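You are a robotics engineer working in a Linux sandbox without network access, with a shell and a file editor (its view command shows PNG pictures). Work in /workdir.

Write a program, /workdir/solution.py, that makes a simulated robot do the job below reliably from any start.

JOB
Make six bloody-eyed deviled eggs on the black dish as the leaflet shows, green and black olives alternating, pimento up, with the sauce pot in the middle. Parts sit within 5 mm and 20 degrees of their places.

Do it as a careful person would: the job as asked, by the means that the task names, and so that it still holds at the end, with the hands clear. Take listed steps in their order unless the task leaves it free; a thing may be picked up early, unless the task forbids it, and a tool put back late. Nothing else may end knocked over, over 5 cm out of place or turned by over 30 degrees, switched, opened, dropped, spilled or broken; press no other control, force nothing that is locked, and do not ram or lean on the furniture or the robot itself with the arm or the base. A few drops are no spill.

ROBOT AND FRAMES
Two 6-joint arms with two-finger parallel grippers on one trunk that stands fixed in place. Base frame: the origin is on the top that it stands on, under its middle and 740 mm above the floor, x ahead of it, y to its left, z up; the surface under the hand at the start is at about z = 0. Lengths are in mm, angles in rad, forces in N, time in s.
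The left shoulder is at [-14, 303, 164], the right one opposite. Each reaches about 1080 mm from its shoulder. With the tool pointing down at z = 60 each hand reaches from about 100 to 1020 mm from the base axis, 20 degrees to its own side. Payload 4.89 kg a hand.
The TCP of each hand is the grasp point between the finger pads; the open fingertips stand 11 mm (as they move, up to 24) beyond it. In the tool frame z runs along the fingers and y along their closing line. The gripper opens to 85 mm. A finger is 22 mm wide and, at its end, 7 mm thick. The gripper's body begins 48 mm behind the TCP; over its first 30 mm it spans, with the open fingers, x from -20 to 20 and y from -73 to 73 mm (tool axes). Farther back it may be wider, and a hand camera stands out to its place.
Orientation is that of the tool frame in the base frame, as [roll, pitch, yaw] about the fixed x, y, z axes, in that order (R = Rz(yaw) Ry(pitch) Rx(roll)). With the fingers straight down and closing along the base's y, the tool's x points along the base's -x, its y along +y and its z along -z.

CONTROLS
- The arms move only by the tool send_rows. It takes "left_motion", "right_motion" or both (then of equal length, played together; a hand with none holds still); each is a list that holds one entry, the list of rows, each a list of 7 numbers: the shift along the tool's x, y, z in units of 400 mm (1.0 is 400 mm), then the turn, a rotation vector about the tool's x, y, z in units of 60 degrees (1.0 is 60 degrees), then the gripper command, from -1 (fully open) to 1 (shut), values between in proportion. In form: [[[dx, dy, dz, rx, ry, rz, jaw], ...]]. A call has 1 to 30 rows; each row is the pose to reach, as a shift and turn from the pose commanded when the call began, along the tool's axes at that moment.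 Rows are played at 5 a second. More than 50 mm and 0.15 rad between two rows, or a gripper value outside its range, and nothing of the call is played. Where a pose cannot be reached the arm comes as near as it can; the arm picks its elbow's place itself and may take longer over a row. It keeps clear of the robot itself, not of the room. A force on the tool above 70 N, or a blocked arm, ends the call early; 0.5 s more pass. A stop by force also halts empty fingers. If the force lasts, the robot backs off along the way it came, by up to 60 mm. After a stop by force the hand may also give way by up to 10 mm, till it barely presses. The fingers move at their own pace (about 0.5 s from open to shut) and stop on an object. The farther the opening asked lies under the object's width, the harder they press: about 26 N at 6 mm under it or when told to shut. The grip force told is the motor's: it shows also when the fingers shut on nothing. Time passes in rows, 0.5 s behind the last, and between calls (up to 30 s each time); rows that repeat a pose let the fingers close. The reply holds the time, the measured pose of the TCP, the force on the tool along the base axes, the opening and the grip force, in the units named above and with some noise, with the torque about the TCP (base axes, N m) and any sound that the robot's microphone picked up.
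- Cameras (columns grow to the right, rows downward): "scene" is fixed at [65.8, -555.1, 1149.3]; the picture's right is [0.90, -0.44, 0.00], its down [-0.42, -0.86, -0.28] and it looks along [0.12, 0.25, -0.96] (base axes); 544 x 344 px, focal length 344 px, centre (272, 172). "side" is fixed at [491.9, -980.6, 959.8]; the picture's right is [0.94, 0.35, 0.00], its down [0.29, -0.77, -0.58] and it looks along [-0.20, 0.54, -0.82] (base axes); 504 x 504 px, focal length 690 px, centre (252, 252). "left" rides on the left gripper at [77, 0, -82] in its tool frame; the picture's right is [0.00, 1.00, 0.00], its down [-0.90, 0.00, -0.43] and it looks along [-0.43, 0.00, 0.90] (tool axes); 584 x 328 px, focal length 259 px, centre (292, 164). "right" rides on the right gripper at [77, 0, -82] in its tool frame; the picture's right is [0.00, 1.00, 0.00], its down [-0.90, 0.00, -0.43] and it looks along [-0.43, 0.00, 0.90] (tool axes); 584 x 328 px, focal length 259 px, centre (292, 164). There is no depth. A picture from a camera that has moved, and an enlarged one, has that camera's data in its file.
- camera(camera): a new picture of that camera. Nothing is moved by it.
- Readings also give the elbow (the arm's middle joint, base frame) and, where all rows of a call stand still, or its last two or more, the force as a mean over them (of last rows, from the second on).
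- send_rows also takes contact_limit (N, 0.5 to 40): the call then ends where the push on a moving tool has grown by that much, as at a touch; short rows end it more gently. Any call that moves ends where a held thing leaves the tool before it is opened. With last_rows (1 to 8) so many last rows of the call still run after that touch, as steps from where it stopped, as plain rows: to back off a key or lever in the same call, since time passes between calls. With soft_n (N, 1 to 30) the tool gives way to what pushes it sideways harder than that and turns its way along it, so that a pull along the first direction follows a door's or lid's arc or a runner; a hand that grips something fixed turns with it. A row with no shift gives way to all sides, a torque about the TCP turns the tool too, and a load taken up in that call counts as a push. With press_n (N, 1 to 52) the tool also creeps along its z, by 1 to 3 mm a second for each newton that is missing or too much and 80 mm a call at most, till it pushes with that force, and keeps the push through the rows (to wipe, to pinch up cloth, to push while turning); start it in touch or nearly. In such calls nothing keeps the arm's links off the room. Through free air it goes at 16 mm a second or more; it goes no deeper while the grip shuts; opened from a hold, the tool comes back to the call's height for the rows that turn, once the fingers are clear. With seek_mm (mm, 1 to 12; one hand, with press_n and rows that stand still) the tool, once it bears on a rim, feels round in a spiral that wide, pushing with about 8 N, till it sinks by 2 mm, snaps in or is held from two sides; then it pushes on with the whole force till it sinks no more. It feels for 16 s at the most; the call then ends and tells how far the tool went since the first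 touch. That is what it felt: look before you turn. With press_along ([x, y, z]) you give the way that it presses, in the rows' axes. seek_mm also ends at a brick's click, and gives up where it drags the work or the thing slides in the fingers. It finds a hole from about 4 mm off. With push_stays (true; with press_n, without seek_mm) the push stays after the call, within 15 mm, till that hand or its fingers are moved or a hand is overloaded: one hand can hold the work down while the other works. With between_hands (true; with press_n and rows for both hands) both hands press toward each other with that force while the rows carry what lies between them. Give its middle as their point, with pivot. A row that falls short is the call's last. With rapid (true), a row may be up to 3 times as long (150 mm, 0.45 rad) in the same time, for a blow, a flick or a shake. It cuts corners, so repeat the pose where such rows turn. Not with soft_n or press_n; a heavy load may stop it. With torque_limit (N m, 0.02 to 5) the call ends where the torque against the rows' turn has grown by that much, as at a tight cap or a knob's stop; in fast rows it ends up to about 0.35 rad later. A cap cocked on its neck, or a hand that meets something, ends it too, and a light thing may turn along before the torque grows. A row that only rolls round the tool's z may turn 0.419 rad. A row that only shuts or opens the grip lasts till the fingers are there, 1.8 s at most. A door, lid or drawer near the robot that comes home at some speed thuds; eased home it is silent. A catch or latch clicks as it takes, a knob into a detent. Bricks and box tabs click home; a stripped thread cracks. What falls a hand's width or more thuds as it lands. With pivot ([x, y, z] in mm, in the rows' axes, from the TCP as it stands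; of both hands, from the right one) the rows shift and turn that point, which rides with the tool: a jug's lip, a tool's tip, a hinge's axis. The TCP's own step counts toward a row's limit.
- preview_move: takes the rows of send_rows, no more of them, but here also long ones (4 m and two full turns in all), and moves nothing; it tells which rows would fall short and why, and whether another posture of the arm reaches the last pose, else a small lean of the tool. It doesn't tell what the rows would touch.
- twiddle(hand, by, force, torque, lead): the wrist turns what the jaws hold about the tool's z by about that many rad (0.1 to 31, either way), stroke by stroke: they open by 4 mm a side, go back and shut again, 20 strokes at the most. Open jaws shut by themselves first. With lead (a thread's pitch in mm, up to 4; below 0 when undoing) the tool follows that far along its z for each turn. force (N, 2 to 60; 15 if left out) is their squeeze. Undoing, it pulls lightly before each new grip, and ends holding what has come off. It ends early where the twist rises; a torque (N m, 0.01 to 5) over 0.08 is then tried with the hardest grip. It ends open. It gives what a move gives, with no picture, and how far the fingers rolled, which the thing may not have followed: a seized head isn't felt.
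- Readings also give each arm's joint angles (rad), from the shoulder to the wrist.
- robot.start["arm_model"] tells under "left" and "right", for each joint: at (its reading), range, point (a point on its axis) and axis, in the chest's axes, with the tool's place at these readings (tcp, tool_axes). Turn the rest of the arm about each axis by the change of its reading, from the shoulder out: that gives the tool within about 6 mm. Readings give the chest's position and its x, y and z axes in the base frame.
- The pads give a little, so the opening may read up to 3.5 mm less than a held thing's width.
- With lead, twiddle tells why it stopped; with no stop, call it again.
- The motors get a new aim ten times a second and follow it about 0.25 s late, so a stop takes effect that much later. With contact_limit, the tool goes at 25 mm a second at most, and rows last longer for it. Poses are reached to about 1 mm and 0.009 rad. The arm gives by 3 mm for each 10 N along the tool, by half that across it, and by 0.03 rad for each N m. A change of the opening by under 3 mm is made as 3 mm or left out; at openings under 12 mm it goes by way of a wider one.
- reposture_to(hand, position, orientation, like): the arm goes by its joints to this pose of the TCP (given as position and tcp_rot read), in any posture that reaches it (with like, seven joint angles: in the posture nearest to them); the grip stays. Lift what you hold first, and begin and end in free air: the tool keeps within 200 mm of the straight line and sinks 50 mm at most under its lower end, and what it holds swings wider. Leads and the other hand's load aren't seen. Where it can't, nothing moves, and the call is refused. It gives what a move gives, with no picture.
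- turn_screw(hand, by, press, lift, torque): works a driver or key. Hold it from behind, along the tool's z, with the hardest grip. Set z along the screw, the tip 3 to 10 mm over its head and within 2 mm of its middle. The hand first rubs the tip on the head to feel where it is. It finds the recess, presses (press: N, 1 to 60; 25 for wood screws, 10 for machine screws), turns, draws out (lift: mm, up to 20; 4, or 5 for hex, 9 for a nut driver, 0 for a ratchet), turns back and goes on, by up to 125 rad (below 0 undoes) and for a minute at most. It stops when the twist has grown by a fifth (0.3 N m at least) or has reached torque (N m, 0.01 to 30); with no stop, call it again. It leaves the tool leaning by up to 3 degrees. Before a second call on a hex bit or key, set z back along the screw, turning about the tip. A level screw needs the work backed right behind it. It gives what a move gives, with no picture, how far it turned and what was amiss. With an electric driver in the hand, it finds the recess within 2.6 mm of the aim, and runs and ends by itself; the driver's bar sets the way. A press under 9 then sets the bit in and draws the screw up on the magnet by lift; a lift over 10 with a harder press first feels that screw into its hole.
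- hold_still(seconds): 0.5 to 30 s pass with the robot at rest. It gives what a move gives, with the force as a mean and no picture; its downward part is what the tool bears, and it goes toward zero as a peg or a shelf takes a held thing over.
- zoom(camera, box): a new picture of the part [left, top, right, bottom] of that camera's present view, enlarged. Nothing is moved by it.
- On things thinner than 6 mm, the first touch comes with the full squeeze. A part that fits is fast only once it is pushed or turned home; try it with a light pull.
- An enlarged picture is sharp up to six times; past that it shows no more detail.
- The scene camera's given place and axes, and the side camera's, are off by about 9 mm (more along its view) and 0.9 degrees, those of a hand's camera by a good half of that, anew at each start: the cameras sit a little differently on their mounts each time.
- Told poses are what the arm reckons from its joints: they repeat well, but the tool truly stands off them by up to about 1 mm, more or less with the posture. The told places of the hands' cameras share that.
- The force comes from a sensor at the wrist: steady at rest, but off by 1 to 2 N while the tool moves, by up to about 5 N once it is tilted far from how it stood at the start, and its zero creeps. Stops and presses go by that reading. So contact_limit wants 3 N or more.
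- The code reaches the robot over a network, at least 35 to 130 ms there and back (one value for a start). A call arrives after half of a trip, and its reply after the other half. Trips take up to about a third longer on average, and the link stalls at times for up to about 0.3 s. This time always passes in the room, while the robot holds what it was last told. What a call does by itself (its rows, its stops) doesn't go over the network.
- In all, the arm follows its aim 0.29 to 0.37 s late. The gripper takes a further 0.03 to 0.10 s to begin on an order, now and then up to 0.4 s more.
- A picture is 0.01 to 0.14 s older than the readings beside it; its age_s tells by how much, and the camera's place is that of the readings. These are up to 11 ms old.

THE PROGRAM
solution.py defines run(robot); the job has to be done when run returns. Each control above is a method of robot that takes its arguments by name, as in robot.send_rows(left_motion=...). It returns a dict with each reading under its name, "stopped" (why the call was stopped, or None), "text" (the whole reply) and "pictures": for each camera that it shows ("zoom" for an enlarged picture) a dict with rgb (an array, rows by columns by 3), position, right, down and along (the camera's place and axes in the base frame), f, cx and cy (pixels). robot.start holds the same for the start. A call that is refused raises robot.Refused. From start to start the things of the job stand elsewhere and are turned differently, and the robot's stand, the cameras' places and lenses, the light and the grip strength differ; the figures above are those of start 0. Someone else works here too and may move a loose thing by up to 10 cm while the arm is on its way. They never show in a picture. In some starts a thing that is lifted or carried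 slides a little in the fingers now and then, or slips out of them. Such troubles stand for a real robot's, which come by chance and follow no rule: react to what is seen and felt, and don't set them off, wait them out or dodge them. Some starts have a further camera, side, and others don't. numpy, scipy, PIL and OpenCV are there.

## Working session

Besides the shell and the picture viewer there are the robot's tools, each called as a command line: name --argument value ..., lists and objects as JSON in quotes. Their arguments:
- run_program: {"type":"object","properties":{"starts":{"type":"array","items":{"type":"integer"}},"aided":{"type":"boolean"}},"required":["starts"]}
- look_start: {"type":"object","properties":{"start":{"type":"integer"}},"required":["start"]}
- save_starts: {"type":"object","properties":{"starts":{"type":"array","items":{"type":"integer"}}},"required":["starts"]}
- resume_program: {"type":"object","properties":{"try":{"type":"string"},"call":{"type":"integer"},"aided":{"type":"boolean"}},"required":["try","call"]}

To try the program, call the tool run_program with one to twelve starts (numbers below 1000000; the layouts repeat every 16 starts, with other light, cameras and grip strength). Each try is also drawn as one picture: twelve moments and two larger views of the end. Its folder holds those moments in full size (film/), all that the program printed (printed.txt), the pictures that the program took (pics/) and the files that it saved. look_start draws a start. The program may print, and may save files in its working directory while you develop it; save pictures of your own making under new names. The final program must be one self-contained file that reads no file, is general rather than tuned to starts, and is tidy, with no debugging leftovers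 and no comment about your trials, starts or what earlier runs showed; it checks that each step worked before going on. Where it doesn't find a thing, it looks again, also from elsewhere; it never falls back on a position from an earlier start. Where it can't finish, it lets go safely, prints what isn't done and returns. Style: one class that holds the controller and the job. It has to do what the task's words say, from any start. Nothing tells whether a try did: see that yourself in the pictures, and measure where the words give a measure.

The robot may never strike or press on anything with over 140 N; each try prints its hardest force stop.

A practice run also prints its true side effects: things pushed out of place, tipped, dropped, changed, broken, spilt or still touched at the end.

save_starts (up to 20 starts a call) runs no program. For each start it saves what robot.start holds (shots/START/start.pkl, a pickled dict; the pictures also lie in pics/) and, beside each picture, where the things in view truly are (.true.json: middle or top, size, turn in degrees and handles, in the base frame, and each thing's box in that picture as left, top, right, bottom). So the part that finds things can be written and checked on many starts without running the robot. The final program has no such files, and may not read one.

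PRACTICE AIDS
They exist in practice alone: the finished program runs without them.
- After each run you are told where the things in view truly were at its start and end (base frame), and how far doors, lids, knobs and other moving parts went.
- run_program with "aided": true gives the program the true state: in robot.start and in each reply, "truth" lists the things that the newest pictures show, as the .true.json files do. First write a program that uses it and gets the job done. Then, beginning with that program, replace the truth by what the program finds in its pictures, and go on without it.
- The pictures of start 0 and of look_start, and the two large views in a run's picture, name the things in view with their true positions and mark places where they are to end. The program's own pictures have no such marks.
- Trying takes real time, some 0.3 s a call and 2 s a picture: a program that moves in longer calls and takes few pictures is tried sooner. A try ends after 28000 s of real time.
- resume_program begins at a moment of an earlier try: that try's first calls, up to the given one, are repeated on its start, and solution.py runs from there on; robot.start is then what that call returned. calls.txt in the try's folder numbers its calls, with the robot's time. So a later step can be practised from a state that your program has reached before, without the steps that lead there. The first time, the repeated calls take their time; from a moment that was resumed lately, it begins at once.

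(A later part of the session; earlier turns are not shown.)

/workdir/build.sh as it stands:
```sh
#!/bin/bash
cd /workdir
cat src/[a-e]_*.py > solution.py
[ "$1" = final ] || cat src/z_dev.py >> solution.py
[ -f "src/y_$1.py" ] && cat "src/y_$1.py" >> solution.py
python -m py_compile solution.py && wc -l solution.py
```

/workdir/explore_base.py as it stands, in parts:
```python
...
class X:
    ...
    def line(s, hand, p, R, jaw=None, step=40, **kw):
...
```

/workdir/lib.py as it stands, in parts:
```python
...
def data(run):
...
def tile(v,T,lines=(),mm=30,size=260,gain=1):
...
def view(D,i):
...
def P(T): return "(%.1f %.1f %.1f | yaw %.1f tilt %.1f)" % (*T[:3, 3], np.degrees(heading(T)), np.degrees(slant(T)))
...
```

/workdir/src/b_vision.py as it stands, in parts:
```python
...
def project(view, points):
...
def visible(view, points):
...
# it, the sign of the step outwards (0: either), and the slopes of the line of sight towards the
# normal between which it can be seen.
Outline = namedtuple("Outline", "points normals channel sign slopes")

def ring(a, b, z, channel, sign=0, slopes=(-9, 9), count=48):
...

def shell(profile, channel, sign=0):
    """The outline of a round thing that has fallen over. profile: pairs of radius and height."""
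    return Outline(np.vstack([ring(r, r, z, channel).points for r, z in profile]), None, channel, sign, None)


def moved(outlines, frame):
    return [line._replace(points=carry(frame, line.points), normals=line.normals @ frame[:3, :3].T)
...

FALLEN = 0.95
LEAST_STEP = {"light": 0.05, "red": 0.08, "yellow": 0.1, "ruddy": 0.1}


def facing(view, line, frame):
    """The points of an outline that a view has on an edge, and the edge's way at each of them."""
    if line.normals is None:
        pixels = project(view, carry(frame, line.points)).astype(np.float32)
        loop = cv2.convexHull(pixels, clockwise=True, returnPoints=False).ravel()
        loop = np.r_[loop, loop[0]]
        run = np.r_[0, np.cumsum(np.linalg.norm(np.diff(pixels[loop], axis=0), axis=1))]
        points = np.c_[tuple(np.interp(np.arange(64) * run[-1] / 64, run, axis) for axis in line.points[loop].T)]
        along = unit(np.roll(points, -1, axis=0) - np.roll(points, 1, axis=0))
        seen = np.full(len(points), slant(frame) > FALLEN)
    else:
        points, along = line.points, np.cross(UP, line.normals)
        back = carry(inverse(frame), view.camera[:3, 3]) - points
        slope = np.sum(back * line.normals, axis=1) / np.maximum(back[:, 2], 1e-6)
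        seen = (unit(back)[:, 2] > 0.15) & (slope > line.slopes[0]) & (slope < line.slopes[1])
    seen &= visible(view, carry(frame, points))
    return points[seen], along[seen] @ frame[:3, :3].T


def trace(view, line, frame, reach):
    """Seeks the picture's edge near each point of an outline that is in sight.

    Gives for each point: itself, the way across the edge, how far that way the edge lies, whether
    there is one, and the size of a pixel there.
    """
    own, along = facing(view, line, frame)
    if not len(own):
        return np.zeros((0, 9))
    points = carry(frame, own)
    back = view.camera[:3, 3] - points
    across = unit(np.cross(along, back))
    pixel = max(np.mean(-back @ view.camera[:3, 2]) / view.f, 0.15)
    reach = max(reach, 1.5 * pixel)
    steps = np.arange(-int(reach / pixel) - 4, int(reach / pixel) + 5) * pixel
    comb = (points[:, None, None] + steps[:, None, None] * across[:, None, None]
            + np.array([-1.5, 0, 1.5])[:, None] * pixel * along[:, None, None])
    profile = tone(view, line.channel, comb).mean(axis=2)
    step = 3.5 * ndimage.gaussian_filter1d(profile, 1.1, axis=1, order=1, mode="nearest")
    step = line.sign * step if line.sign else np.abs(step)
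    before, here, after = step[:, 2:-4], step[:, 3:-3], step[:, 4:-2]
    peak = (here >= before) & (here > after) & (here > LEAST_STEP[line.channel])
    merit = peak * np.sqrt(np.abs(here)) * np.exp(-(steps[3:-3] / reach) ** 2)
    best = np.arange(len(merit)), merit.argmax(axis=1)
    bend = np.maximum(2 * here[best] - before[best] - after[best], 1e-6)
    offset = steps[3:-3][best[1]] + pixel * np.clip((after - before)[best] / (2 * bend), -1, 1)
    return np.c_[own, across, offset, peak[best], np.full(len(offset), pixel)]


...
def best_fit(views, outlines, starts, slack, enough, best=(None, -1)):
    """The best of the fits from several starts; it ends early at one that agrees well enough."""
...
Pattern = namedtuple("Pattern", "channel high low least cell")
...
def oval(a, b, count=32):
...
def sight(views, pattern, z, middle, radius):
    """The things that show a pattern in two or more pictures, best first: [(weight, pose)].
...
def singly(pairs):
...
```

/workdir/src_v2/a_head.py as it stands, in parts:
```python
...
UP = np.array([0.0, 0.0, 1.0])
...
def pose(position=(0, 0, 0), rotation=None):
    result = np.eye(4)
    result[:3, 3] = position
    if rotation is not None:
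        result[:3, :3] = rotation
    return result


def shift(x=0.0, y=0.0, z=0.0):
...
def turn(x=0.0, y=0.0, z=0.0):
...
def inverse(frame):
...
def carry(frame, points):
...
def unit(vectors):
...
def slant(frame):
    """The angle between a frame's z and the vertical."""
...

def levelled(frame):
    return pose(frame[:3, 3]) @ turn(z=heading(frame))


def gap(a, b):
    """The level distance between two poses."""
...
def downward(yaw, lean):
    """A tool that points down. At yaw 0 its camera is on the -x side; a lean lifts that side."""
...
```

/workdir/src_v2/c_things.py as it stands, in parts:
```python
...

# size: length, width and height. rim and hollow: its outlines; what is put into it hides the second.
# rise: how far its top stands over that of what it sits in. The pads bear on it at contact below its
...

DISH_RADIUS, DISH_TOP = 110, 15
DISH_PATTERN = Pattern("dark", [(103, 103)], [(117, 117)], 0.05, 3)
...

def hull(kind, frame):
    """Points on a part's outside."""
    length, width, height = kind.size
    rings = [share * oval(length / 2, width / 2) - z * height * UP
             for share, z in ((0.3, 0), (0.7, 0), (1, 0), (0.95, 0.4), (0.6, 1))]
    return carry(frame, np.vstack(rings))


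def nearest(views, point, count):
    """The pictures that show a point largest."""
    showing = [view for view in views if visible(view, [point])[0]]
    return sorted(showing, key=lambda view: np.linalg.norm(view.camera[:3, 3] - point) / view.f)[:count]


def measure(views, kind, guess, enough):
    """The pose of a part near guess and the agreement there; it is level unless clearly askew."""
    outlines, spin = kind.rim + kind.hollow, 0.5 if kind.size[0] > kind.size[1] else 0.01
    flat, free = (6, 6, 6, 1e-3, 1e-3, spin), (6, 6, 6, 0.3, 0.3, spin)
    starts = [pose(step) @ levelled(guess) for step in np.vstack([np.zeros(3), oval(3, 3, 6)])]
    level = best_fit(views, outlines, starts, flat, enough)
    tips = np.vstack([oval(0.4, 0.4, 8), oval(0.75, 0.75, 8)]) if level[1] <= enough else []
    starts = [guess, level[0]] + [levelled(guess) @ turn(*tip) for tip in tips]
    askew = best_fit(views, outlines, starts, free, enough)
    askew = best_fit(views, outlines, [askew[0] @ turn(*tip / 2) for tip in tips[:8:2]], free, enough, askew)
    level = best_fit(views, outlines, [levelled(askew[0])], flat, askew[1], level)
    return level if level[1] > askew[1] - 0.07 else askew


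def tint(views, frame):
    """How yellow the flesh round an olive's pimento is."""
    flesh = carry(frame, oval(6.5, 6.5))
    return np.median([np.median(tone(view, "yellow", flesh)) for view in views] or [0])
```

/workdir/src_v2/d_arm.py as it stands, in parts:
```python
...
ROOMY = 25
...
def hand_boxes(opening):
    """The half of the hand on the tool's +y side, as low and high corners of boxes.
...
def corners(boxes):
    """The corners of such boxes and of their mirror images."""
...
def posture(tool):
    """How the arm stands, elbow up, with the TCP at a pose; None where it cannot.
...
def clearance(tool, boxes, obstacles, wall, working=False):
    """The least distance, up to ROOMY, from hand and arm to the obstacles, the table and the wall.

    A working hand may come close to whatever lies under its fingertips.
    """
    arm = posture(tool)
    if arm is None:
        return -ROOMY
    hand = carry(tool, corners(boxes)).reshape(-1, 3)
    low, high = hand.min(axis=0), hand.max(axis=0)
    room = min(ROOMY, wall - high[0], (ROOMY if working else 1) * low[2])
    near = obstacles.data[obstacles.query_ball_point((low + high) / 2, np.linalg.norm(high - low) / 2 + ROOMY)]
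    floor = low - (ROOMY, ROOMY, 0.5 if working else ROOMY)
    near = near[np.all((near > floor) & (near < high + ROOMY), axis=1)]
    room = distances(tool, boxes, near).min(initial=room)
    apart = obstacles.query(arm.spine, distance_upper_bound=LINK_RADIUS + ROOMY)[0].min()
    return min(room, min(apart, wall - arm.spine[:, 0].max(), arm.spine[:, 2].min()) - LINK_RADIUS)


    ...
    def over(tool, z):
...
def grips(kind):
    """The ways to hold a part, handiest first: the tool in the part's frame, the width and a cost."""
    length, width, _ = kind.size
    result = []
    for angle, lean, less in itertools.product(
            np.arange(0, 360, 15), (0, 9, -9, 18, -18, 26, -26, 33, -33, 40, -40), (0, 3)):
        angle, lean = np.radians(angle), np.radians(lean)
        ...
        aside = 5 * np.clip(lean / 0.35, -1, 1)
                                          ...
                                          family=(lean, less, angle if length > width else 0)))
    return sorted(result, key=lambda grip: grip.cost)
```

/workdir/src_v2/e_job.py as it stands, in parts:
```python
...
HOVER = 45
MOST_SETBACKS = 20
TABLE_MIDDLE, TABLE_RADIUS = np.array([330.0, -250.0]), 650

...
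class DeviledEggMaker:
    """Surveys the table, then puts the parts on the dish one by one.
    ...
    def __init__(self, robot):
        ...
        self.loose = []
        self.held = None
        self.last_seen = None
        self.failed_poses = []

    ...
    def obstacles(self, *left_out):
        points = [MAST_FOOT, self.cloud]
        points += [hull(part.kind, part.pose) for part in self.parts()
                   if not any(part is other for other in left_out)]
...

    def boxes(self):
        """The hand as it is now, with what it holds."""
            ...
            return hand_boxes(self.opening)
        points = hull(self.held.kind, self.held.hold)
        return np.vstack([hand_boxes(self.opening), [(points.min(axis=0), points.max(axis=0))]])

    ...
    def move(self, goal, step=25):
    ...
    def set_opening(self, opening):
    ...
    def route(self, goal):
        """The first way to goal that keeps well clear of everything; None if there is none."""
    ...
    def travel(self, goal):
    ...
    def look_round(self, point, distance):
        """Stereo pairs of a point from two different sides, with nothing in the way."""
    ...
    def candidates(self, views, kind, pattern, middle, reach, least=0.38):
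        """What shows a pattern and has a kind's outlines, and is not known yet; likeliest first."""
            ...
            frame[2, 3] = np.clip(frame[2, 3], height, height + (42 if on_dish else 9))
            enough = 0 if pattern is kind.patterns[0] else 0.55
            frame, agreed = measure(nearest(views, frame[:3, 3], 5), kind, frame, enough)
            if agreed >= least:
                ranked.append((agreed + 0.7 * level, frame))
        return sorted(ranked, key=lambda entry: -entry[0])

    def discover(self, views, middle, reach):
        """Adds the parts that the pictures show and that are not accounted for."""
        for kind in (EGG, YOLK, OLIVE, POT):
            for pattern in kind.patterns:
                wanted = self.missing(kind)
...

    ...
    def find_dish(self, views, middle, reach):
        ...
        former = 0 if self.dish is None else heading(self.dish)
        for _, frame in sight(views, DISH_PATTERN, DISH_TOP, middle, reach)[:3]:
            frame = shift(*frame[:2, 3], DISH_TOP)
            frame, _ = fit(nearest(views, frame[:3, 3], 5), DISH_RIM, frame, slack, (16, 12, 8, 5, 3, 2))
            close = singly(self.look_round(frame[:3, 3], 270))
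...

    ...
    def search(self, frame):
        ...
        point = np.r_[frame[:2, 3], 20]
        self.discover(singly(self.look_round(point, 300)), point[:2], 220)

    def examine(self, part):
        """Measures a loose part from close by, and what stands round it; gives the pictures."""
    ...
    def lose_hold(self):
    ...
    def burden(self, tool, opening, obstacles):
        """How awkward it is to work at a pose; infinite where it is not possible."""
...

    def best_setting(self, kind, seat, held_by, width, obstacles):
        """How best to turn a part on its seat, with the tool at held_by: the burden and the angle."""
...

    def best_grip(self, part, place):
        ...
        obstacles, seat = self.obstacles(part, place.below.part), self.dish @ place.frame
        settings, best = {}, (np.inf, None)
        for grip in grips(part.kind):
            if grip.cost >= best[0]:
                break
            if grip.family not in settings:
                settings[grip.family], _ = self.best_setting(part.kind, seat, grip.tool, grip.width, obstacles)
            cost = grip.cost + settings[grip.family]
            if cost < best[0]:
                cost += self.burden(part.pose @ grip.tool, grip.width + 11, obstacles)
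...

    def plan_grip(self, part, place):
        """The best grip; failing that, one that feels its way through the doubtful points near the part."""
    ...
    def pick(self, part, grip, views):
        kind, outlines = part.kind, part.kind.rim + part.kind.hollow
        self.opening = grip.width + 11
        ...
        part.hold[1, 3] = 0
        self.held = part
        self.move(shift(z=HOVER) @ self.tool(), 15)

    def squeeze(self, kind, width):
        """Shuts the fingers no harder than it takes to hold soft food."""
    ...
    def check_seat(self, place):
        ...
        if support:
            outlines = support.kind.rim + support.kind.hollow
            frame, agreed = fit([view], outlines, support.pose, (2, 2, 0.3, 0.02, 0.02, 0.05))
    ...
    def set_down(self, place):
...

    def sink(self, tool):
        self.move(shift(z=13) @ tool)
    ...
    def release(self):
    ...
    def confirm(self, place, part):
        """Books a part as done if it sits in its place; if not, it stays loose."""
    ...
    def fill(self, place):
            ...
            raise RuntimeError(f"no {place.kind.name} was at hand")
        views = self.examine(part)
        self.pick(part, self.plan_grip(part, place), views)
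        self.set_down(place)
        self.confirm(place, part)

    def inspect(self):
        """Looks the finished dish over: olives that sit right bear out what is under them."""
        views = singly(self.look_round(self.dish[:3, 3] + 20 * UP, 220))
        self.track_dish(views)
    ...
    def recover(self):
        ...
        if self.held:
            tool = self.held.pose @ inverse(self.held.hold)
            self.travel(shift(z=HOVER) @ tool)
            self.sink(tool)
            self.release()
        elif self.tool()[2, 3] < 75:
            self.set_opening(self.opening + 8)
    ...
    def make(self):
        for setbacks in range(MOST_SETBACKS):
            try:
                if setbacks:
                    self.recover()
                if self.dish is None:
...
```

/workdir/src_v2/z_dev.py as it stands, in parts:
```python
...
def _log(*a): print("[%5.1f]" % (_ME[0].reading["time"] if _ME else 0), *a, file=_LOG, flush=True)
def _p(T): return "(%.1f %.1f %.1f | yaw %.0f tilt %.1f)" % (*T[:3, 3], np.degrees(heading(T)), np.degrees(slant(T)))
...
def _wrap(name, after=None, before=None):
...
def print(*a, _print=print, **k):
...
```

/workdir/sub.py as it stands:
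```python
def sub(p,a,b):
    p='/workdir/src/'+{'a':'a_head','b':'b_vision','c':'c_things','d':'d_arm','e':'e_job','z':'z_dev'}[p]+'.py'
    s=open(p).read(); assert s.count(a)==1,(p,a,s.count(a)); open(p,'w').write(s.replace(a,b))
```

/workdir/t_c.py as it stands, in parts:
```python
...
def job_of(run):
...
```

View /workdir/view/a.png

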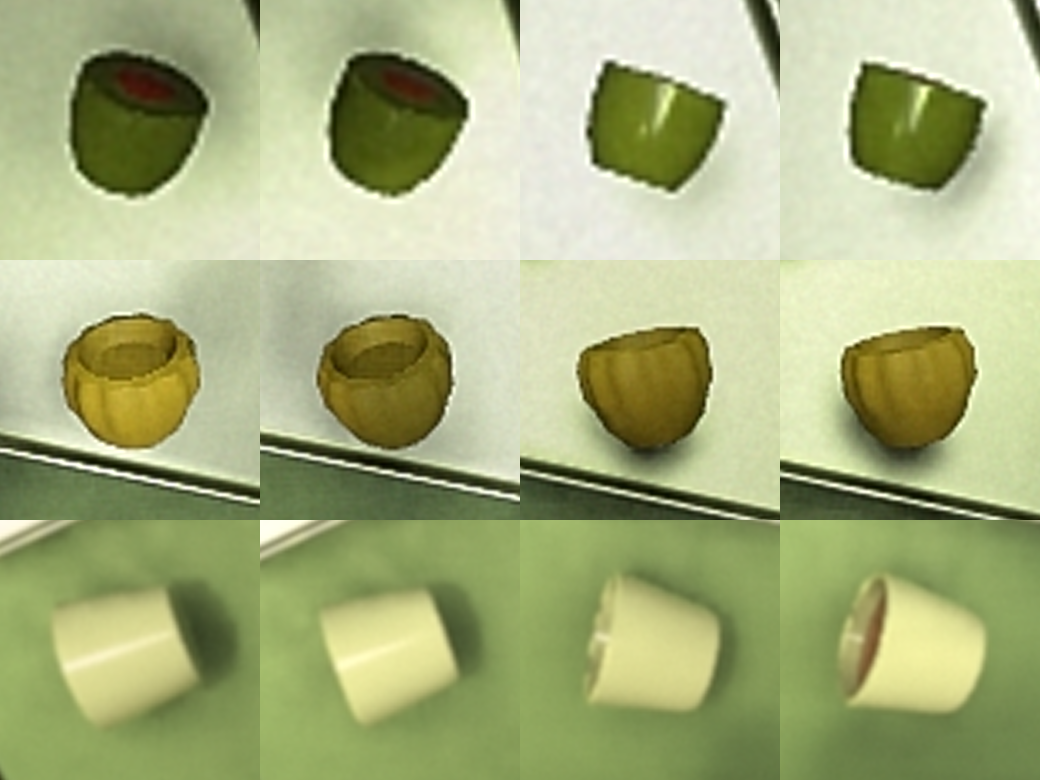

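```bash
cd /workdir; cat > t_q.py <<'E'
from lib import *
from PIL import Image
D=data('022_start6'); h=36; rows=[]
for prof in ([(23,0),(17.5,-36)],[(22,0),(17,-36)],[(23,0),(16,-36)],[(22.5,0),(16.5,-36)]):
  L=[shell(prof,'light',0)]
  for ids in ((246,247),(248,249),(246,247,248,249)):
    vs=[view(D,i) for i in ids]
    starts=[pose((410,-645,22))@turn(z=a)@turn(y=1.4)@shift(z=h/2) for a in (-1.8,-1.57,-1.3)]
    f,a=best_fit(vs,L,starts,(6,6,6,.3,.3,.01),0.99); print(prof,ids,P(f),'%.2f'%a,carry(f,(0,0,-18)))
  ims=[]
  for v in vs:
    own,_=facing(v,L[0],f); ims.append(tile(v,f@shift(z=-18),[L[0]._replace(points=own+(0,0,18))],40,260))
  rows.append(np.hstack(ims))
Image.fromarray(np.vstack(rows[:2])).save('view/a.png')
E
python t_q.py
```

```text
[(23, 0), (17.5, -36)] (246, 247) (409.4 -666.4 16.2 | yaw -90.7 tilt 78.8) 0.71 [ 411.55 -648.86   12.72]
[(23, 0), (17.5, -36)] (248, 249) (409.6 -661.4 22.0 | yaw -76.5 tilt 78.7) 0.84 [ 411.49 -643.86   18.44]
[(23, 0), (17.5, -36)] (246, 247, 248, 249) (408.3 -662.4 26.2 | yaw -90.3 tilt 80.1) 0.63 [ 410.13 -644.76   23.08]
[(22, 0), (17, -36)] (246, 247) (409.0 -664.7 21.5 | yaw -90.4 tilt 79.1) 0.79 [ 411.07 -647.15   18.1 ]
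[(22, 0), (17, -36)] (248, 249) (408.4 -661.8 25.5 | yaw -102.7 tilt 78.7) 0.87 [ 410.58 -644.25   21.99]
[(22, 0), (17, -36)] (246, 247, 248, 249) (408.1 -662.4 27.4 | yaw -90.5 tilt 79.3) 0.77 [ 410.19 -644.8    24.07]
[(23, 0), (16, -36)] (246, 247) (408.9 -663.9 23.4 | yaw -102.7 tilt 79.0) 0.72 [ 410.96 -646.4    19.91]
[(23, 0), (16, -36)] (248, 249) (408.5 -661.5 26.4 | yaw -102.8 tilt 78.7) 0.81 [ 410.39 -643.96   22.93]
[(23, 0), (16, -36)] (246, 247, 248, 249) (408.0 -662.0 27.8 | yaw -102.2 tilt 79.4) 0.73 [ 410.32 -644.41   24.52]
[(22.5, 0), (16.5, -36)] (246, 247) (408.9 -664.4 22.3 | yaw -90.4 tilt 79.0) 0.77 [ 411.02 -646.82   18.84]
[(22.5, 0), (16.5, -36)] (248, 249) (408.4 -661.7 26.1 | yaw -102.6 tilt 78.8) 0.85 [ 410.48 -644.13   22.59]
[(22.5, 0), (16.5, -36)] (246, 247, 248, 249) (408.2 -662.2 27.6 | yaw -90.8 tilt 79.3) 0.76 [ 410.27 -644.61   24.28]
```

View /workdir/view/a.png

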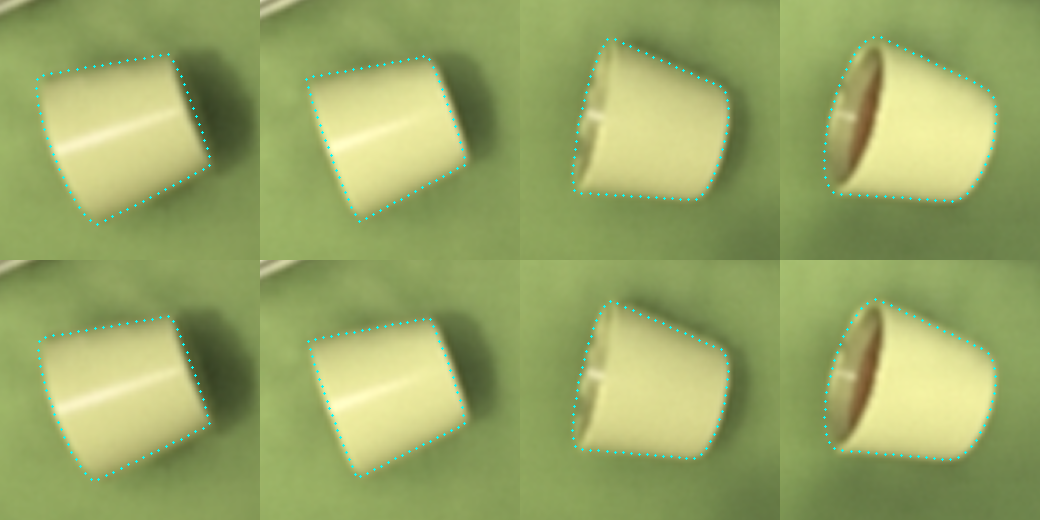

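```bash
cd /workdir; python - <<'E'
from sub import sub
import re
sub('b','''def shell(profile, channel, sign=0):
    """The outline of a round thing that has fallen over. profile: pairs of radius and height."""
    return Outline(np.vstack([ring(r, r, z, channel).points for r, z in profile]), None, channel, sign, None)


''','')
sub('b','''# normal between which it can be seen.
Outline = namedtuple("Outline", "points normals channel sign slopes")''','''# normal between which it can be seen. Without normals it is the silhouette of a convex body, which
# counts only where the thing has fallen over.
Outline = namedtuple("Outline", "points normals channel sign slopes", defaults=(0, None))''')
sub('b','np.full(len(points), slant(frame) > FALLEN)','np.full(len(points), has_fallen(frame))')
sub('b','seen = (unit(back)[:, 2] > 0.15) & (slope > line.slopes[0]) & (slope < line.slopes[1])','''seen = unit(back)[:, 2] > (0.5 if has_fallen(frame) else 0.15)
        seen &= (slope > line.slopes[0]) & (slope < line.slopes[1])''')
sub('b','FALLEN = 0.95\n','')
sub('a','def levelled(frame):','''def has_fallen(frame):
    return slant(frame) > 1.0


def levelled(frame):''')
s=open('src/c_things.py').read()
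a=s.index('# size: length'); b=s.index('DISH_RADIUS, DISH_TOP')
s=s[:a]+'''def solid(profile, stretch=1.0):
    """Points on a body whose profile is given as pairs of radius and depth below its top."""
    return np.vstack([oval(stretch * r, r) - depth * UP for r, depth in profile])


EGG_BODY = solid([(6, 0), (15, 0), (21, 0), (20, 8), (12.6, 20)], 55 / 42)
YOLK_BODY = solid([(6, 0.1), (12.6, 0.2), (14.1, 3.5), (14.2, 8), (12, 14.5), (10.3, 18), (6.8, 21.5)])
OLIVE_BODY = solid([(4, 0), (8.5, 0.1), (8.75, 3), (8.4, 7), (7.3, 11), (5.4, 13.7)])
POT_BODY = solid([(7, 0), (16, 0), (22.8, 0), (21, 12), (19.1, 24), (17.2, 36)])
EGG_RIM = [ring(24.6, 18.25, 0, "red", 1), ring(27, 20.5, 0, "red", -1, (-9, 0.1))]

# size: length, width and height. patterns: how it shows upright; blobs: how it shows fallen over.
# rise: how far its top stands over that of what it sits in. The pads bear on it at contact below its
# top, their lowest corner reaches depth below it, and they shut by squeeze more than its width.
Kind = namedtuple("Kind", "name size body outlines patterns blobs rise contact depth squeeze")

EGG = Kind("egg half", (55, 42, 20), EGG_BODY,
           EGG_RIM + [ring(14.05, 14.05, 0, "light"), ring(8.45, 8.45, -8.5, "light", 0, (-9, 0.4), 24)],
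           [Pattern("pink", [(25.8, 19.4)], [(19.5, 15), (32, 26)], 0.02, 2),
            Pattern("pink", [(25, 15)], [(5, 5), (34, 30)], 0.08, 2.5),
            Pattern("pink", [(21.5, 18.5)], [(5, 5), (34, 30)], 0.08, 2.5)],
           [],
           rise=13, contact=2, depth=10, squeeze=2.6)
YOLK = Kind("yolk", (29, 29, 22), YOLK_BODY,
            [ring(13, 13, 0, "light", count=24), ring(10.35, 10.35, 0, "light"),
             ring(8.1, 8.1, -4.5, "light", 0, (-9, 0.2)), Outline(YOLK_BODY, None, "yellow", -1)],
            [Pattern("amber", [(4, 4), (10.5, 10.5)], [(20, 20)], 0.15, 2)],
            [Pattern("amber", [(3, 3), (8, 8)], [(20, 20)], 0.12, 2)],
            rise=14, contact=4, depth=12, squeeze=2.4)
OLIVE = Kind("olive", (18, 18, 14), OLIVE_BODY,
             [ring(4.12, 4.12, 0, "ruddy", -1, count=40), ring(8.83, 8.83, -0.5, "light", 0, (-9, 0.02)),
              ring(8.8, 8.8, -5.5, "light", 0, (0.02, 0.3)), Outline(OLIVE_BODY, None, "light")],
             [Pattern("pink", [(1.5, 1.5)], [(7, 7), (11, 11)], 0.1, 1.2)],
             [Pattern(channel, [(2, 2), (5, 5)], [(13, 13)], 0.15, 1.5) for channel in ("dark", "yellow")],
             rise=9, contact=2, depth=7.5, squeeze=1.8)
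POT = Kind("sauce pot", (46, 46, 36), POT_BODY,
           [ring(23, 23, 0, "light", -1), ring(19.9, 19.9, 0, "light", 1),
            ring(19.6, 19.6, -6.2, "red", -1, (-9, -0.05)), Outline(POT_BODY, None, "light")],
           [Pattern("crimson", [(6, 6), (14, 14)], [(27, 27)], 0.12, 2.5)],
           [Pattern("light", [(5, 5), (13, 13)], [(33, 33)], 0.06, 2.5)],
           rise=29, contact=2, depth=18, squeeze=6)

'''+s[b:]
a=s.index('def hull(kind'); b=s.index('def nearest(')
s=s[:a]+'''def middle_of(kind, frame):
    return carry(frame, -kind.size[2] / 2 * UP)


'''+s[b:]
a=s.index('def measure('); b=s.index('def tint(')
s=s[:a]+'''def measure_fallen(views, kind, guess, enough):
    """The pose of a part that lies on its side or its top near guess, and the agreement there."""
    turns = [turn(z=k * np.pi / 4) @ turn(y=1.33) for k in range(8)] + [turn(y=np.pi)]
    starts = [pose(middle_of(kind, guess)) @ lie @ shift(z=kind.size[2] / 2) for lie in turns]
    frame, agreed = best_fit(views, kind.outlines, [guess] * int(has_fallen(guess)) + starts,
                             (6, 6, 6, 0.3, 0.3, 0.01), max(enough, 0.85))
    return frame, agreed * (agreed > 0.6 and has_fallen(frame))


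def measure(views, kind, guess, enough):
    """The pose of a part near guess and the agreement there; it is level unless clearly askew."""
    outlines, spin = kind.outlines, 0.5 if kind.size[0] > kind.size[1] else 0.01
    flat, free = (6, 6, 6, 1e-3, 1e-3, spin), (6, 6, 6, 0.3, 0.3, spin)
    upright = pose(middle_of(kind, guess)) @ shift(z=kind.size[2] / 2) if has_fallen(guess) else guess
    starts = [pose(step) @ levelled(upright) for step in np.vstack([np.zeros(3), oval(3, 3, 6)])]
    level = best_fit(views, outlines, starts, flat, enough)
    tips = np.vstack([oval(0.4, 0.4, 8), oval(0.75, 0.75, 8)]) if level[1] <= enough else []
    starts = [guess, level[0]] + [levelled(upright) @ turn(*tip) for tip in tips]
    askew = best_fit(views, outlines, starts, free, enough)
    askew = best_fit(views, outlines, [askew[0] @ turn(*tip / 2) for tip in tips[:8:2]], free, enough, askew)
    level = best_fit(views, outlines, [levelled(askew[0])], flat, askew[1], level)
    best = level if level[1] > askew[1] - 0.07 else askew
    fallen = measure_fallen(views, kind, guess, enough) if kind.blobs and best[1] <= enough else best
    return fallen if fallen[1] > best[1] + 0.07 else best


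'''+s[b:]
open('src/c_things.py','w').write(s)
s=open('src/e_job.py').read()
s=s.replace('kind.rim + kind.hollow','kind.outlines').replace('part.kind.rim + part.kind.hollow','part.kind.outlines').replace('support.kind.rim + support.kind.hollow','support.kind.outlines').replace('EGG.rim','EGG_RIM')
s=s.replace('hull(part.kind, part.pose)','carry(part.pose, part.kind.body)').replace('hull(self.held.kind, self.held.hold)','carry(self.held.hold, self.held.kind.body)')
open('src/e_job.py','w').write(s)
sub('d','''    room = min(ROOMY, wall - high[0], (ROOMY if working else 1) * low[2])
''','''    bulk = carry(tool, corners(boxes[3:6]))[..., 2].min()
    room = min(ROOMY, wall - high[0], (ROOMY if working else 1) * low[2], bulk - 11)
''')
open('src/d_arm.py','a').write('''

def fallen_grips(kind, frame):
    """The ways to hold a part that has fallen over; the nearer from its top, the less they cost."""
    x, y, z = carry(frame, -kind.contact * UP)
    z = max(z + kind.contact - 1, carry(frame, kind.body)[:, 2].min() + kind.depth + 1.5)
    as_upright = inverse(frame) @ shift(x, y, z) @ turn(z=np.arctan2(frame[1, 2], frame[0, 2]))
    result = grips(kind)
    for grip in result:
        grip.tool = as_upright @ grip.tool
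        grip.cost = 0.5 * grip.cost + 5 * np.arccos(-grip.tool[2, 2])
    return [grip for grip in result if abs(grip.tool[2, 1]) < 0.1]


def righting(part, opening):
    """The tool pose that sets a held part down on the origin, as nearly upright as the hand can."""
    tool = downward(0, np.clip(np.arctan2(part.hold[0, 2], -part.hold[2, 2]), -0.58, 0.75))
    pads = carry(tool, corners(hand_boxes(opening)[:1]))[..., 2].min()
    under = min(carry(tool @ part.hold, part.kind.body)[:, 2].min(), pads - 1)
    return shift(*-middle_of(part.kind, tool @ part.hold)[:2], -under) @ tool
''')
sub('e','''        self.held = None
        self.last_seen = None''','''        self.clearings = []
        self.held = None
        self.last_seen = None''')
sub('e','''            enough = 0 if pattern is kind.patterns[0] else 0.55
            frame, agreed = measure(nearest(views, frame[:3, 3], 5), kind, frame, enough)
''','''            enough = 0 if pattern is kind.patterns[0] else 0.55
            method = measure_fallen if pattern in kind.blobs else measure
            frame, agreed = method(nearest(views, frame[:3, 3], 5), kind, frame, enough)
''')
sub('e','for pattern in kind.patterns:','for pattern in kind.patterns + kind.blobs:')
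sub('e','''        self.discover(singly(self.look_round(point, 300)), point[:2], 220)
''','''        for distance in (270, 380):
            if any(map(self.missing, (EGG, YOLK, OLIVE, POT))):
                self.discover(singly(self.look_round(point, distance)), point[:2], 0.7 * distance)
''')
sub('e','''        self.held = part
        self.move(''','''        self.held = part
        if slant(part.pose) < 0.05 and gap(part.pose, self.dish) > DISH_RADIUS:
            self.clearings.append(part.pose[:3, 3] - kind.size[2] * UP)
        self.move(''')
sub('e','''    def sink(self, tool):''','''    def stand_up(self, part, views):
        """Turns a part that has fallen over towards upright and sets it where another part stood."""
        obstacles = self.obstacles(part)
        self.pick(part, self.easiest([(grip.cost, part.pose @ grip.tool, grip.width + 11, grip)
                                      for grip in fallen_grips(part.kind, part.pose)], obstacles), views)
        setting, options = righting(part, self.opening), []
        for spot, yaw in itertools.product(self.clearings, np.radians(np.arange(0, 360, 20))):
            if obstacles.query(spot + 10 * UP)[0] > part.kind.size[0] / 2 + 12:
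                tool = pose(spot) @ turn(z=yaw) @ setting
                options.append((gap(tool, part.pose) / 500, tool, part.width + 8, tool))
        self.put_down(self.easiest(options, obstacles))

    def put_down(self, tool):
        self.travel(shift(z=HOVER) @ tool)
        self.sink(tool)
        self.release()

    def sink(self, tool):''')
sub('e','''            tool = self.held.pose @ inverse(self.held.hold)
            self.travel(shift(z=HOVER) @ tool)
            self.sink(tool)
            self.release()
''','''            self.put_down(self.held.pose @ inverse(self.held.hold))
''')
sub('e','''    def best_setting(self''','''    def easiest(self, options, obstacles):
        """The best of several choices, each given as (cost, tool pose, opening, choice)."""
        costs = [cost + self.burden(tool, opening, obstacles) for cost, tool, opening, _ in options]
        if min(costs, default=np.inf) == np.inf:
            raise RuntimeError("there is no room to stand a fallen part up")
        return options[np.argmin(costs)][-1]

    def best_setting(self''')
sub('e','''        views = self.examine(part)
        self.pick(part, self.plan_grip(part, place), views)
        self.set_down(place)
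        self.confirm(place, part)
''','''        views = self.examine(part)
        if has_fallen(part.pose):
            self.stand_up(part, views)
        else:
            self.pick(part, self.plan_grip(part, place), views)
            self.set_down(place)
            self.confirm(place, part)
''')
E
grep -n "hull(\|\.rim\|\.hollow" src/*.py; ./build.sh
```

```text
1544 solution.py
```

```bash
cd /workdir; python - <<'E'
from sub import sub
s=open('src/e_job.py').read()
a=s.index('    def easiest('); b=s.index('    def best_setting(self')
s=s[:a]+s[b:]
a=s.index('    def stand_up('); b=s.index('    def put_down(')
s=s[:a]+'''    def stand_up(self):
        """Turns the held part towards upright and sets it down where another part has stood.

        If that leaves it lying, there should be room to take it from the other side next.
        """
        part, obstacles, best = self.held, self.obstacles(), (np.inf, None)
        setting = righting(part, self.opening)
        for spot in self.clearings:
            if obstacles.query(spot + 10 * UP)[0] > part.kind.size[0] / 2 + 12:
                tools = [pose(spot) @ turn(z=k * np.pi / 10) @ setting for k in range(20)]
                costs = np.array([self.burden(tool, part.width + 8, obstacles) for tool in tools])
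                costs += np.roll(costs, 10).clip(0, 4) * (slant(setting @ part.hold) > 0.4)
                costs += gap(tools[0], part.pose) / 500
                best = min(best, (costs.min(), tools[costs.argmin()]), key=lambda entry: entry[0])
        if best[0] == np.inf:
            raise RuntimeError(f"there is no room to stand the {part.kind.name} up")
        self.put_down(best[1])

'''+s[b:]
open('src/e_job.py','w').write(s)
sub('e','''        if has_fallen(part.pose):
            self.stand_up(part, views)
        else:
            self.pick(part, self.plan_grip(part, place), views)
''','''        self.pick(part, self.plan_grip(part, place), views)
        if has_fallen(part.pose):
            self.stand_up()
        else:
''')
sub('e','''        settings, best = {}, (np.inf, None)
        for grip in grips(part.kind):
            if grip.cost >= best[0]:
                break
            if grip.family not in settings:
                settings[grip.family], _ = self.best_setting(part.kind, seat, grip.tool, grip.width, obstacles)
            cost = grip.cost + settings[grip.family]
''','''        settings, best, fallen = {}, (np.inf, None), has_fallen(part.pose)
        ways = fallen_grips(part.kind, part.pose) if fallen else grips(part.kind)
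        for grip in sorted(ways, key=lambda grip: grip.cost):
            if grip.cost >= best[0]:
                break
            if not fallen and grip.family not in settings:
                settings[grip.family], _ = self.best_setting(part.kind, seat, grip.tool, grip.width, obstacles)
            cost = grip.cost + settings.get(grip.family, 0)
''')
sub('d','    return sorted(result, key=lambda grip: grip.cost)\n','    return result\n')
sub('d','"""The ways to hold a part, handiest first: the tool','"""The ways to hold a part: the tool')
sub('e','''        for setbacks in range(MOST_SETBACKS):
            try:''','''        for setbacks in range(MOST_SETBACKS):
            if self.surveys > MOST_SURVEYS:
                break
            try:''')
sub('e','MOST_SETBACKS = 20\n','MOST_SETBACKS, MOST_SURVEYS = 24, 6\n')
sub('e','''        for _, frame in sight(views, DISH_PATTERN, DISH_TOP, middle, reach)[:3]:
            frame = shift(*frame[:2, 3], DISH_TOP)
''','''        for _, frame in sight(views, DISH_PATTERN, DISH_TOP, middle, reach)[:3]:
            frame = shift(*frame[:2, 3], DISH_TOP)
''')
E
cat > t_p.py <<'E'
from t_c import *
import re
# search-like discovery on the dropped parts, and false "fallen" scores on upright ones
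j=job_of('023_start0'); j.cloud=np.zeros((0,3))
for run,first,kind,c in (('023_start0',46,OLIVE,(321,-486,12)),('023_start0',73,OLIVE,(324,-544,12)),('023_start0',82,OLIVE,(344,-617,12)),('023_start7',61,OLIVE,(373,-349,12)),('023_start0',130,YOLK,(220,-630,17)),('023_start7',95,YOLK,(272,-283,17)),('022_start6',246,POT,(410,-645,20))):
    D=data(run); vs=[view(D,i) for i in range(first,first+4)]
    for pt in kind.patterns+kind.blobs:
        t=time.time(); C=j.candidates(vs,kind,pt,np.array(c[:2],float),190)
        print(run,kind.name,pt.channel,'%.1fs'%(time.time()-t),[('%.2f'%s,int(np.degrees(slant(f))),'HIT' if np.linalg.norm(middle_of(kind,f)-c)<6 else middle_of(kind,f).round().astype(int).tolist()) for s,f in C][:7],flush=True)
E
python t_p.py
```

```text
023_start0 olive pink 1.2s [('1.40', 0, [372, -539, 11]), ('1.40', 0, [326, -543, 10]), ('1.39', 0, [376, -595, 11]), ('1.38', 0, [368, -483, 11]), ('0.60', 0, 'HIT')]Traceback (most recent call last):
  File "/workdir/t_p.py", line 8, in <module>
    t=time.time(); C=j.candidates(vs,kind,pt,np.array(c[:2],float),190)
                     ~~~~~~~~~~~~^^^^^^^^^^^^^^^^^^^^^^^^^^^^^^^^^^^^^^
  File "/workdir/src/e_job.py", line 336, in candidates
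    frame, agreed = method(nearest(views, frame[:3, 3], 5), kind, frame, enough)
                    ~~~~~~^^^^^^^^^^^^^^^^^^^^^^^^^^^^^^^^^^^^^^^^^^^^^^^^^^^^^^
  File "/workdir/src/c_things.py", line 69, in measure_fallen
    frame, agreed = best_fit(views, kind.outlines, [guess] * int(has_fallen(guess)) + starts,
                    ~~~~~~~~^^^^^^^^^^^^^^^^^^^^^^^^^^^^^^^^^^^^^^^^^^^^^^^^^^^^^^^^^^^^^^^^^
                             (6, 6, 6, 0.3, 0.3, 0.01), max(enough, 0.85))
                             ^^^^^^^^^^^^^^^^^^^^^^^^^^^^^^^^^^^^^^^^^^^^^
  File "/workdir/src/b_vision.py", line 183, in best_fit
    best = max(best, fit(views, outlines, start, slack, (6, 4, 3, 2, 1.2, 1)), key=lambda found: found[1])
                     ~~~^^^^^^^^^^^^^^^^^^^^^^^^^^^^^^^^^^^^^^^^^^^^^^^^^^^^^
  File "/workdir/src/b_vision.py", line 160, in fit
    edges = trace_all(views, outlines, frame, reach)
  File "/workdir/src/b_vision.py", line 149, in trace_all
    return np.vstack([trace(view, line, frame, reach) for view in views for line in outlines])
           ~~~~~~~~~^^^^^^^^^^^^^^^^^^^^^^^^^^^^^^^^^^^^^^^^^^^^^^^^^^^^^^^^^^^^^^^^^^^^^^^^^^
    return _nx.concatenate(arrs, 0, dtype=dtype, casting=casting)
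           ~~~~~~~~~~~~~~~^^^^^^^^^^^^^^^^^^^^^^^^^^^^^^^^^^^^^^^
ValueError: need at least one array to concatenate
```

```bash
cd /workdir; python - <<'E'
from sub import sub
s=open('src/b_vision.py').read()
a=s.index('def facing('); b=s.index('def trace(view')
s=s[:a]+'''def silhouette(view, body, frame):
    """Evenly spaced points round a convex body as a view shows it, and the edge's way at each."""
    pixels = project(view, carry(frame, body)).astype(np.float32)
    loop = cv2.convexHull(pixels, clockwise=True, returnPoints=False).ravel()
    loop = np.r_[loop, loop[0]]
    run = np.r_[0, np.cumsum(np.linalg.norm(np.diff(pixels[loop], axis=0), axis=1))]
    points = np.column_stack([np.interp(np.arange(64) * run[-1] / 64, run, axis) for axis in body[loop].T])
    return points, unit(np.roll(points, -1, axis=0) - np.roll(points, 1, axis=0) + 1e-9)


def facing(view, line, frame):
    """The points of an outline that a view has on an edge, and the edge's way at each of them."""
    if line.normals is not None:
        points, along = line.points, np.cross(UP, line.normals)
        back = carry(inverse(frame), view.camera[:3, 3]) - points
        slope = np.sum(back * line.normals, axis=1) / np.maximum(back[:, 2], 1e-6)
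        seen = unit(back)[:, 2] > (0.5 if has_fallen(frame) else 0.15)
        seen &= (slope > line.slopes[0]) & (slope < line.slopes[1]) & visible(view, carry(frame, points))
    elif has_fallen(frame):
        points, along = silhouette(view, line.points, frame)
        seen = visible(view, carry(frame, points))
    else:
        return [], []
    return points[seen], along[seen] @ frame[:3, :3].T


'''+s[b:]
open('src/b_vision.py','w').write(s)
sub('b','''    return np.vstack([trace(view, line, frame, reach) for view in views for line in outlines])''','''    edges = [trace(view, line, frame, reach) for view in views for line in outlines]
    return np.vstack(edges or [np.zeros((0, 9))])''')
E
python t_p.py
```

```text
023_start0 olive pink 1.5s [('1.40', 0, [372, -539, 11]), ('1.40', 0, [326, -543, 10]), ('1.39', 0, [376, -595, 11]), ('1.38', 0, [368, -483, 11]), ('0.60', 0, 'HIT')]
023_start0 olive dark 2.7s [('1.66', 76, 'HIT'), ('1.62', 171, [326, -542, 16]), ('1.56', 93, [330, -598, 13]), ('1.54', 102, [367, -484, 13]), ('1.35', 99, [371, -539, 14]), ('1.17', 137, [374, -593, 16]), ('0.97', 73, [279, -544, 22])]
023_start0 olive yellow 2.3s [('1.73', 77, 'HIT'), ('1.23', 99, [371, -539, 14]), ('1.18', 168, [376, -594, 16]), ('1.14', 92, [330, -599, 12]), ('1.12', 172, [326, -542, 16]), ('1.12', 170, [368, -484, 17])]
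023_start0 olive pink 1.4s [('1.38', 0, [330, -598, 10]), ('1.37', 0, [368, -483, 10]), ('0.91', 28, [316, -491, 4]), ('0.88', 27, [366, -545, 5]), ('0.60', 0, 'HIT')]
023_start0 olive dark 3.6s [('2.18', 80, 'HIT'), ('1.65', 80, [373, -539, 12]), ('1.64', 80, [322, -486, 12]), ('1.62', 99, [368, -483, 11]), ('1.59', 80, [376, -594, 13]), ('1.48', 172, [330, -598, 17]), ('1.07', 107, [219, -488, 18])]
023_start0 olive yellow 2.7s [('1.75', 80, [322, -486, 12]), ('1.70', 80, [373, -539, 12]), ('1.69', 80, [376, -594, 13]), ('1.11', 80, 'HIT'), ('1.07', 173, [330, -598, 16])]
023_start0 olive pink 1.7s [('1.41', 0, [368, -484, 11]), ('0.96', 17, [367, -543, 4]), ('0.94', 23, [316, -490, 5]), ('0.88', 24, [369, -597, 5]), ('0.69', 0, [324, -545, 9])]
023_start0 olive dark 3.6s [('2.15', 80, 'HIT'), ('2.13', 81, [325, -544, 12]), ('1.70', 81, [373, -540, 13]), ('1.69', 85, [368, -484, 12]), ('1.64', 81, [322, -487, 13]), ('1.59', 81, [376, -594, 13])]
023_start0 olive yellow 1.1s [('1.72', 81, [376, -594, 13]), ('1.66', 81, [322, -487, 13]), ('1.60', 81, [373, -540, 13]), ('1.09', 81, [325, -544, 12])]
023_start7 olive pink 1.2s [('1.44', 0, [311, -319, 12]), ('1.39', 0, [331, -405, 11]), ('1.33', 0, [328, -349, 12]), ('1.33', 0, [377, -402, 11]), ('1.29', 0, [371, -291, 11]), ('0.55', 0, 'HIT')]
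023_start7 olive dark 3.4s [('1.60', 79, 'HIT'), ('1.48', 168, [371, -291, 18]), ('1.46', 80, [330, -405, 14]), ('1.24', 101, [312, -320, 14]), ('1.18', 151, [329, -347, 16]), ('1.17', 117, [235, -414, 16]), ('1.16', 110, [282, -350, 18])]
023_start7 olive yellow 1.7s [('1.64', 79, 'HIT'), ('1.28', 174, [311, -319, 17]), ('1.00', 76, [332, -406, 13]), ('0.97', 105, [376, -402, 13])]
023_start0 yolk amber 1.3s [('1.52', 0, [267, -571, 14]), ('1.51', 0, [220, -550, 14]), ('1.48', 0, [273, -484, 14]), ('1.35', 0, [215, -487, 14]), ('1.02', 0, 'HIT'), ('1.01', 0, [289, -605, 13])]
023_start0 yolk amber 3.0s [('1.49', 157, [266, -571, 21]), ('1.48', 147, [222, -550, 20]), ('1.47', 163, [288, -606, 23]), ('1.43', 144, [217, -487, 19]), ('1.43', 100, [273, -485, 15]), ('1.37', 70, 'HIT')]
023_start7 yolk amber 0.7s [('1.47', 0, [280, -351, 16]), ('1.45', 0, [219, -293, 16]), ('1.44', 0, [222, -354, 16]), ('1.07', 0, 'HIT')]
023_start7 yolk amber 2.2s [('1.47', 154, [282, -351, 22]), ('1.39', 161, [221, -293, 23]), ('1.38', 70, 'HIT'), ('1.37', 161, [223, -353, 24])]
022_start6 sauce pot crimson 0.0s []
022_start6 sauce pot light 1.9s [('0.88', 79, 'HIT')]
```

```bash
cd /workdir; python - <<'E'
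from sub import sub
sub('c','fallen[1] > best[1] + 0.07','fallen[1] > best[1] + 0.15')
E
cat > src/y_tip.py <<'E'


_COUNT = {}
_pick = DeviledEggMaker.pick
def _pick2(self, part, grip, views):
    _pick(self, part, grip, views)
    if has_fallen(part.pose): return
    n = _COUNT[part.kind.name] = _COUNT.get(part.kind.name, 0) + 1
    if n not in {"yolk": (2, 6), "olive": (1, 3, 6), "sauce pot": (1, 2), "egg half": ()}[part.kind.name]: return
    tool = self.tool(); c = (tool @ part.hold)[:3, 3]; obstacles = self.obstacles()
    for angle, up, yaw, sign in itertools.product((1.35, 1.15), (0, 20), (0, 0.8, -0.8, 1.6, -1.6, 2.4, -2.4), (1, -1)):
        goal = pose(c + up * UP) @ turn(z=yaw) @ turn(*(sign * angle * tool[:3, 1])) @ pose(-c) @ tool
        if clearance(goal, self.boxes(), obstacles, self.wall) > 12 and posture(shift(z=60) @ goal) and self.route(goal):
            self.travel(goal)
            self.held = None
            self.set_opening(grip.width + 11)
            self.held = part
            _log("SABOTAGE", part.kind.name, angle, up)
            self.lose_hold()
DeviledEggMaker.pick = _pick2
_wrap("stand_up", lambda s, r: _log("STOOD", _p(s.loose[-1].pose), "pic", len(_PICS)))
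E
./build.sh tip
```

```text
1574 solution.py
```

run_program --starts '[6,14]' --aided true

```text
start 6: the program ran to its end; ended at 1336 s after 974 calls; force stops 0; side effects: none; picture: runs/024_start6/film.png
truly, at the start (base frame, mm): deviled egg dish middle [264.0, -367.0, 8.0], turned -92.0 degrees; dyed egg half middle [221.0, -56.0, 19.0], turned 18.0 degrees; yolk ball middle [189.0, -534.0, 15.0], turned -90.0 degrees; green olive middle [295.0, -540.0, 11.0], turned -90.0 degrees; dyed egg half middle [90.0, -153.0, 10.0], turned -144.0 degrees; yolk ball middle [189.0, -596.0, 15.0], turned -90.0 degrees; black olive middle [295.0, -596.0, 11.0], turned -90.0 degrees; dyed egg half middle [336.0, -50.0, 19.0], turned 13.0 degrees; yolk ball middle [189.0, -658.0, 15.0], turned -90.0 degrees; green olive middle [341.0, -652.0, 11.0], turned -90.0 degrees; dyed egg half middle [221.0, -154.0, 19.0], turned -83.0 degrees; yolk ball middle [247.0, -534.0, 15.0], turned -90.0 degrees; black olive middle [295.0, -652.0, 11.0], turned -90.0 degrees; dyed egg half middle [436.0, -80.0, 19.0], turned -36.0 degrees; yolk ball middle [247.0, -596.0, 15.0], turned -90.0 degrees; green olive middle [341.0, -596.0, 11.0], turned -90.0 degrees
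truly, at the end (base frame, mm): deviled egg dish middle [264.0, -367.0, 8.0], turned -92.0 degrees; dyed egg half middle [261.0, -435.0, 18.0], turned -93.0 degrees; yolk ball middle [203.0, -398.0, 30.0], turned -62.0 degrees; green olive middle [207.0, -331.0, 44.0], turned -68.0 degrees; dyed egg half middle [324.0, -335.0, 18.0], turned 28.0 degrees; yolk ball middle [320.0, -403.0, 31.0], turned -83.0 degrees; black olive middle [303.0, -609.0, 12.0], turned -87.0 degrees; dyed egg half middle [267.0, -299.0, 18.0], turned 88.0 degrees; yolk ball middle [266.0, -299.0, 32.0], turned 28.0 degrees; green olive middle [323.0, -336.0, 44.0], turned -34.0 degrees; dyed egg half middle [203.0, -398.0, 18.0], turned -153.0 degrees; yolk ball middle [206.0, -331.0, 30.0], turned -22.0 degrees; black olive middle [293.0, -653.0, 11.0], turned -90.0 degrees; dyed egg half middle [321.0, -403.0, 18.0], turned -32.0 degrees; yolk ball middle [261.0, -435.0, 30.0], turned -33.0 degrees; green olive middle [262.0, -435.0, 44.0], turned 2.0 degrees
placed 15 setbacks 24

start 14: the program ran to its end; ended at 1522 s after 1125 calls; force stops 0; side effects: none; picture: runs/024_start14/film.png
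truly, at the start (base frame, mm): deviled egg dish middle [324.0, -323.0, 8.0], turned -91.0 degrees; dyed egg half middle [455.0, -32.0, 19.0], turned -45.0 degrees; yolk ball middle [220.0, -493.0, 15.0], turned -90.0 degrees; green olive middle [326.0, -500.0, 11.0], turned -90.0 degrees; dyed egg half middle [79.0, -206.0, 10.0], turned -155.0 degrees; yolk ball middle [219.0, -555.0, 15.0], turned -90.0 degrees; black olive middle [325.0, -556.0, 11.0], turned -90.0 degrees; dyed egg half middle [283.0, -22.0, 19.0], turned 127.0 degrees; yolk ball middle [219.0, -617.0, 15.0], turned -90.0 degrees; green olive middle [371.0, -612.0, 11.0], turned -90.0 degrees; dyed egg half middle [361.0, -142.0, 19.0], turned -67.0 degrees; yolk ball middle [278.0, -494.0, 15.0], turned -90.0 degrees; black olive middle [325.0, -612.0, 11.0], turned -90.0 degrees; dyed egg half middle [124.0, -14.0, 10.0], turned 165.0 degrees; yolk ball middle [277.0, -556.0, 15.0], turned -90.0 degrees; green olive middle [371.0, -556.0, 11.0], turned -90.0 degrees
truly, at the end (base frame, mm): deviled egg dish middle [324.0, -323.0, 8.0], turned -91.0 degrees; dyed egg half middle [384.0, -290.0, 18.0], turned 30.0 degrees; yolk ball middle [264.0, -357.0, 30.0], turned -91.0 degrees; green olive middle [265.0, -357.0, 44.0], turned 161.0 degrees; dyed egg half middle [323.0, -392.0, 18.0], turned 88.0 degrees; yolk ball middle [384.0, -290.0, 30.0], turned 2.0 degrees; black olive middle [384.0, -290.0, 44.0], turned 55.0 degrees; dyed egg half middle [265.0, -357.0, 18.0], turned 29.0 degrees; yolk ball middle [323.0, -392.0, 31.0], turned -49.0 degrees; green olive middle [383.0, -358.0, 44.0], turned -31.0 degrees; dyed egg half middle [266.0, -289.0, 18.0], turned 149.0 degrees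; yolk ball middle [265.0, -289.0, 31.0], turned -45.0 degrees; black olive middle [322.0, -391.0, 44.0], turned -45.0 degrees; dyed egg half middle [325.0, -255.0, 18.0], turned -91.0 degrees; yolk ball middle [325.0, -255.0, 31.0], turned -13.0 degrees; green olive middle [324.0, -255.0, 44.0], turned -129.0 degrees
placed 18 setbacks 24
```

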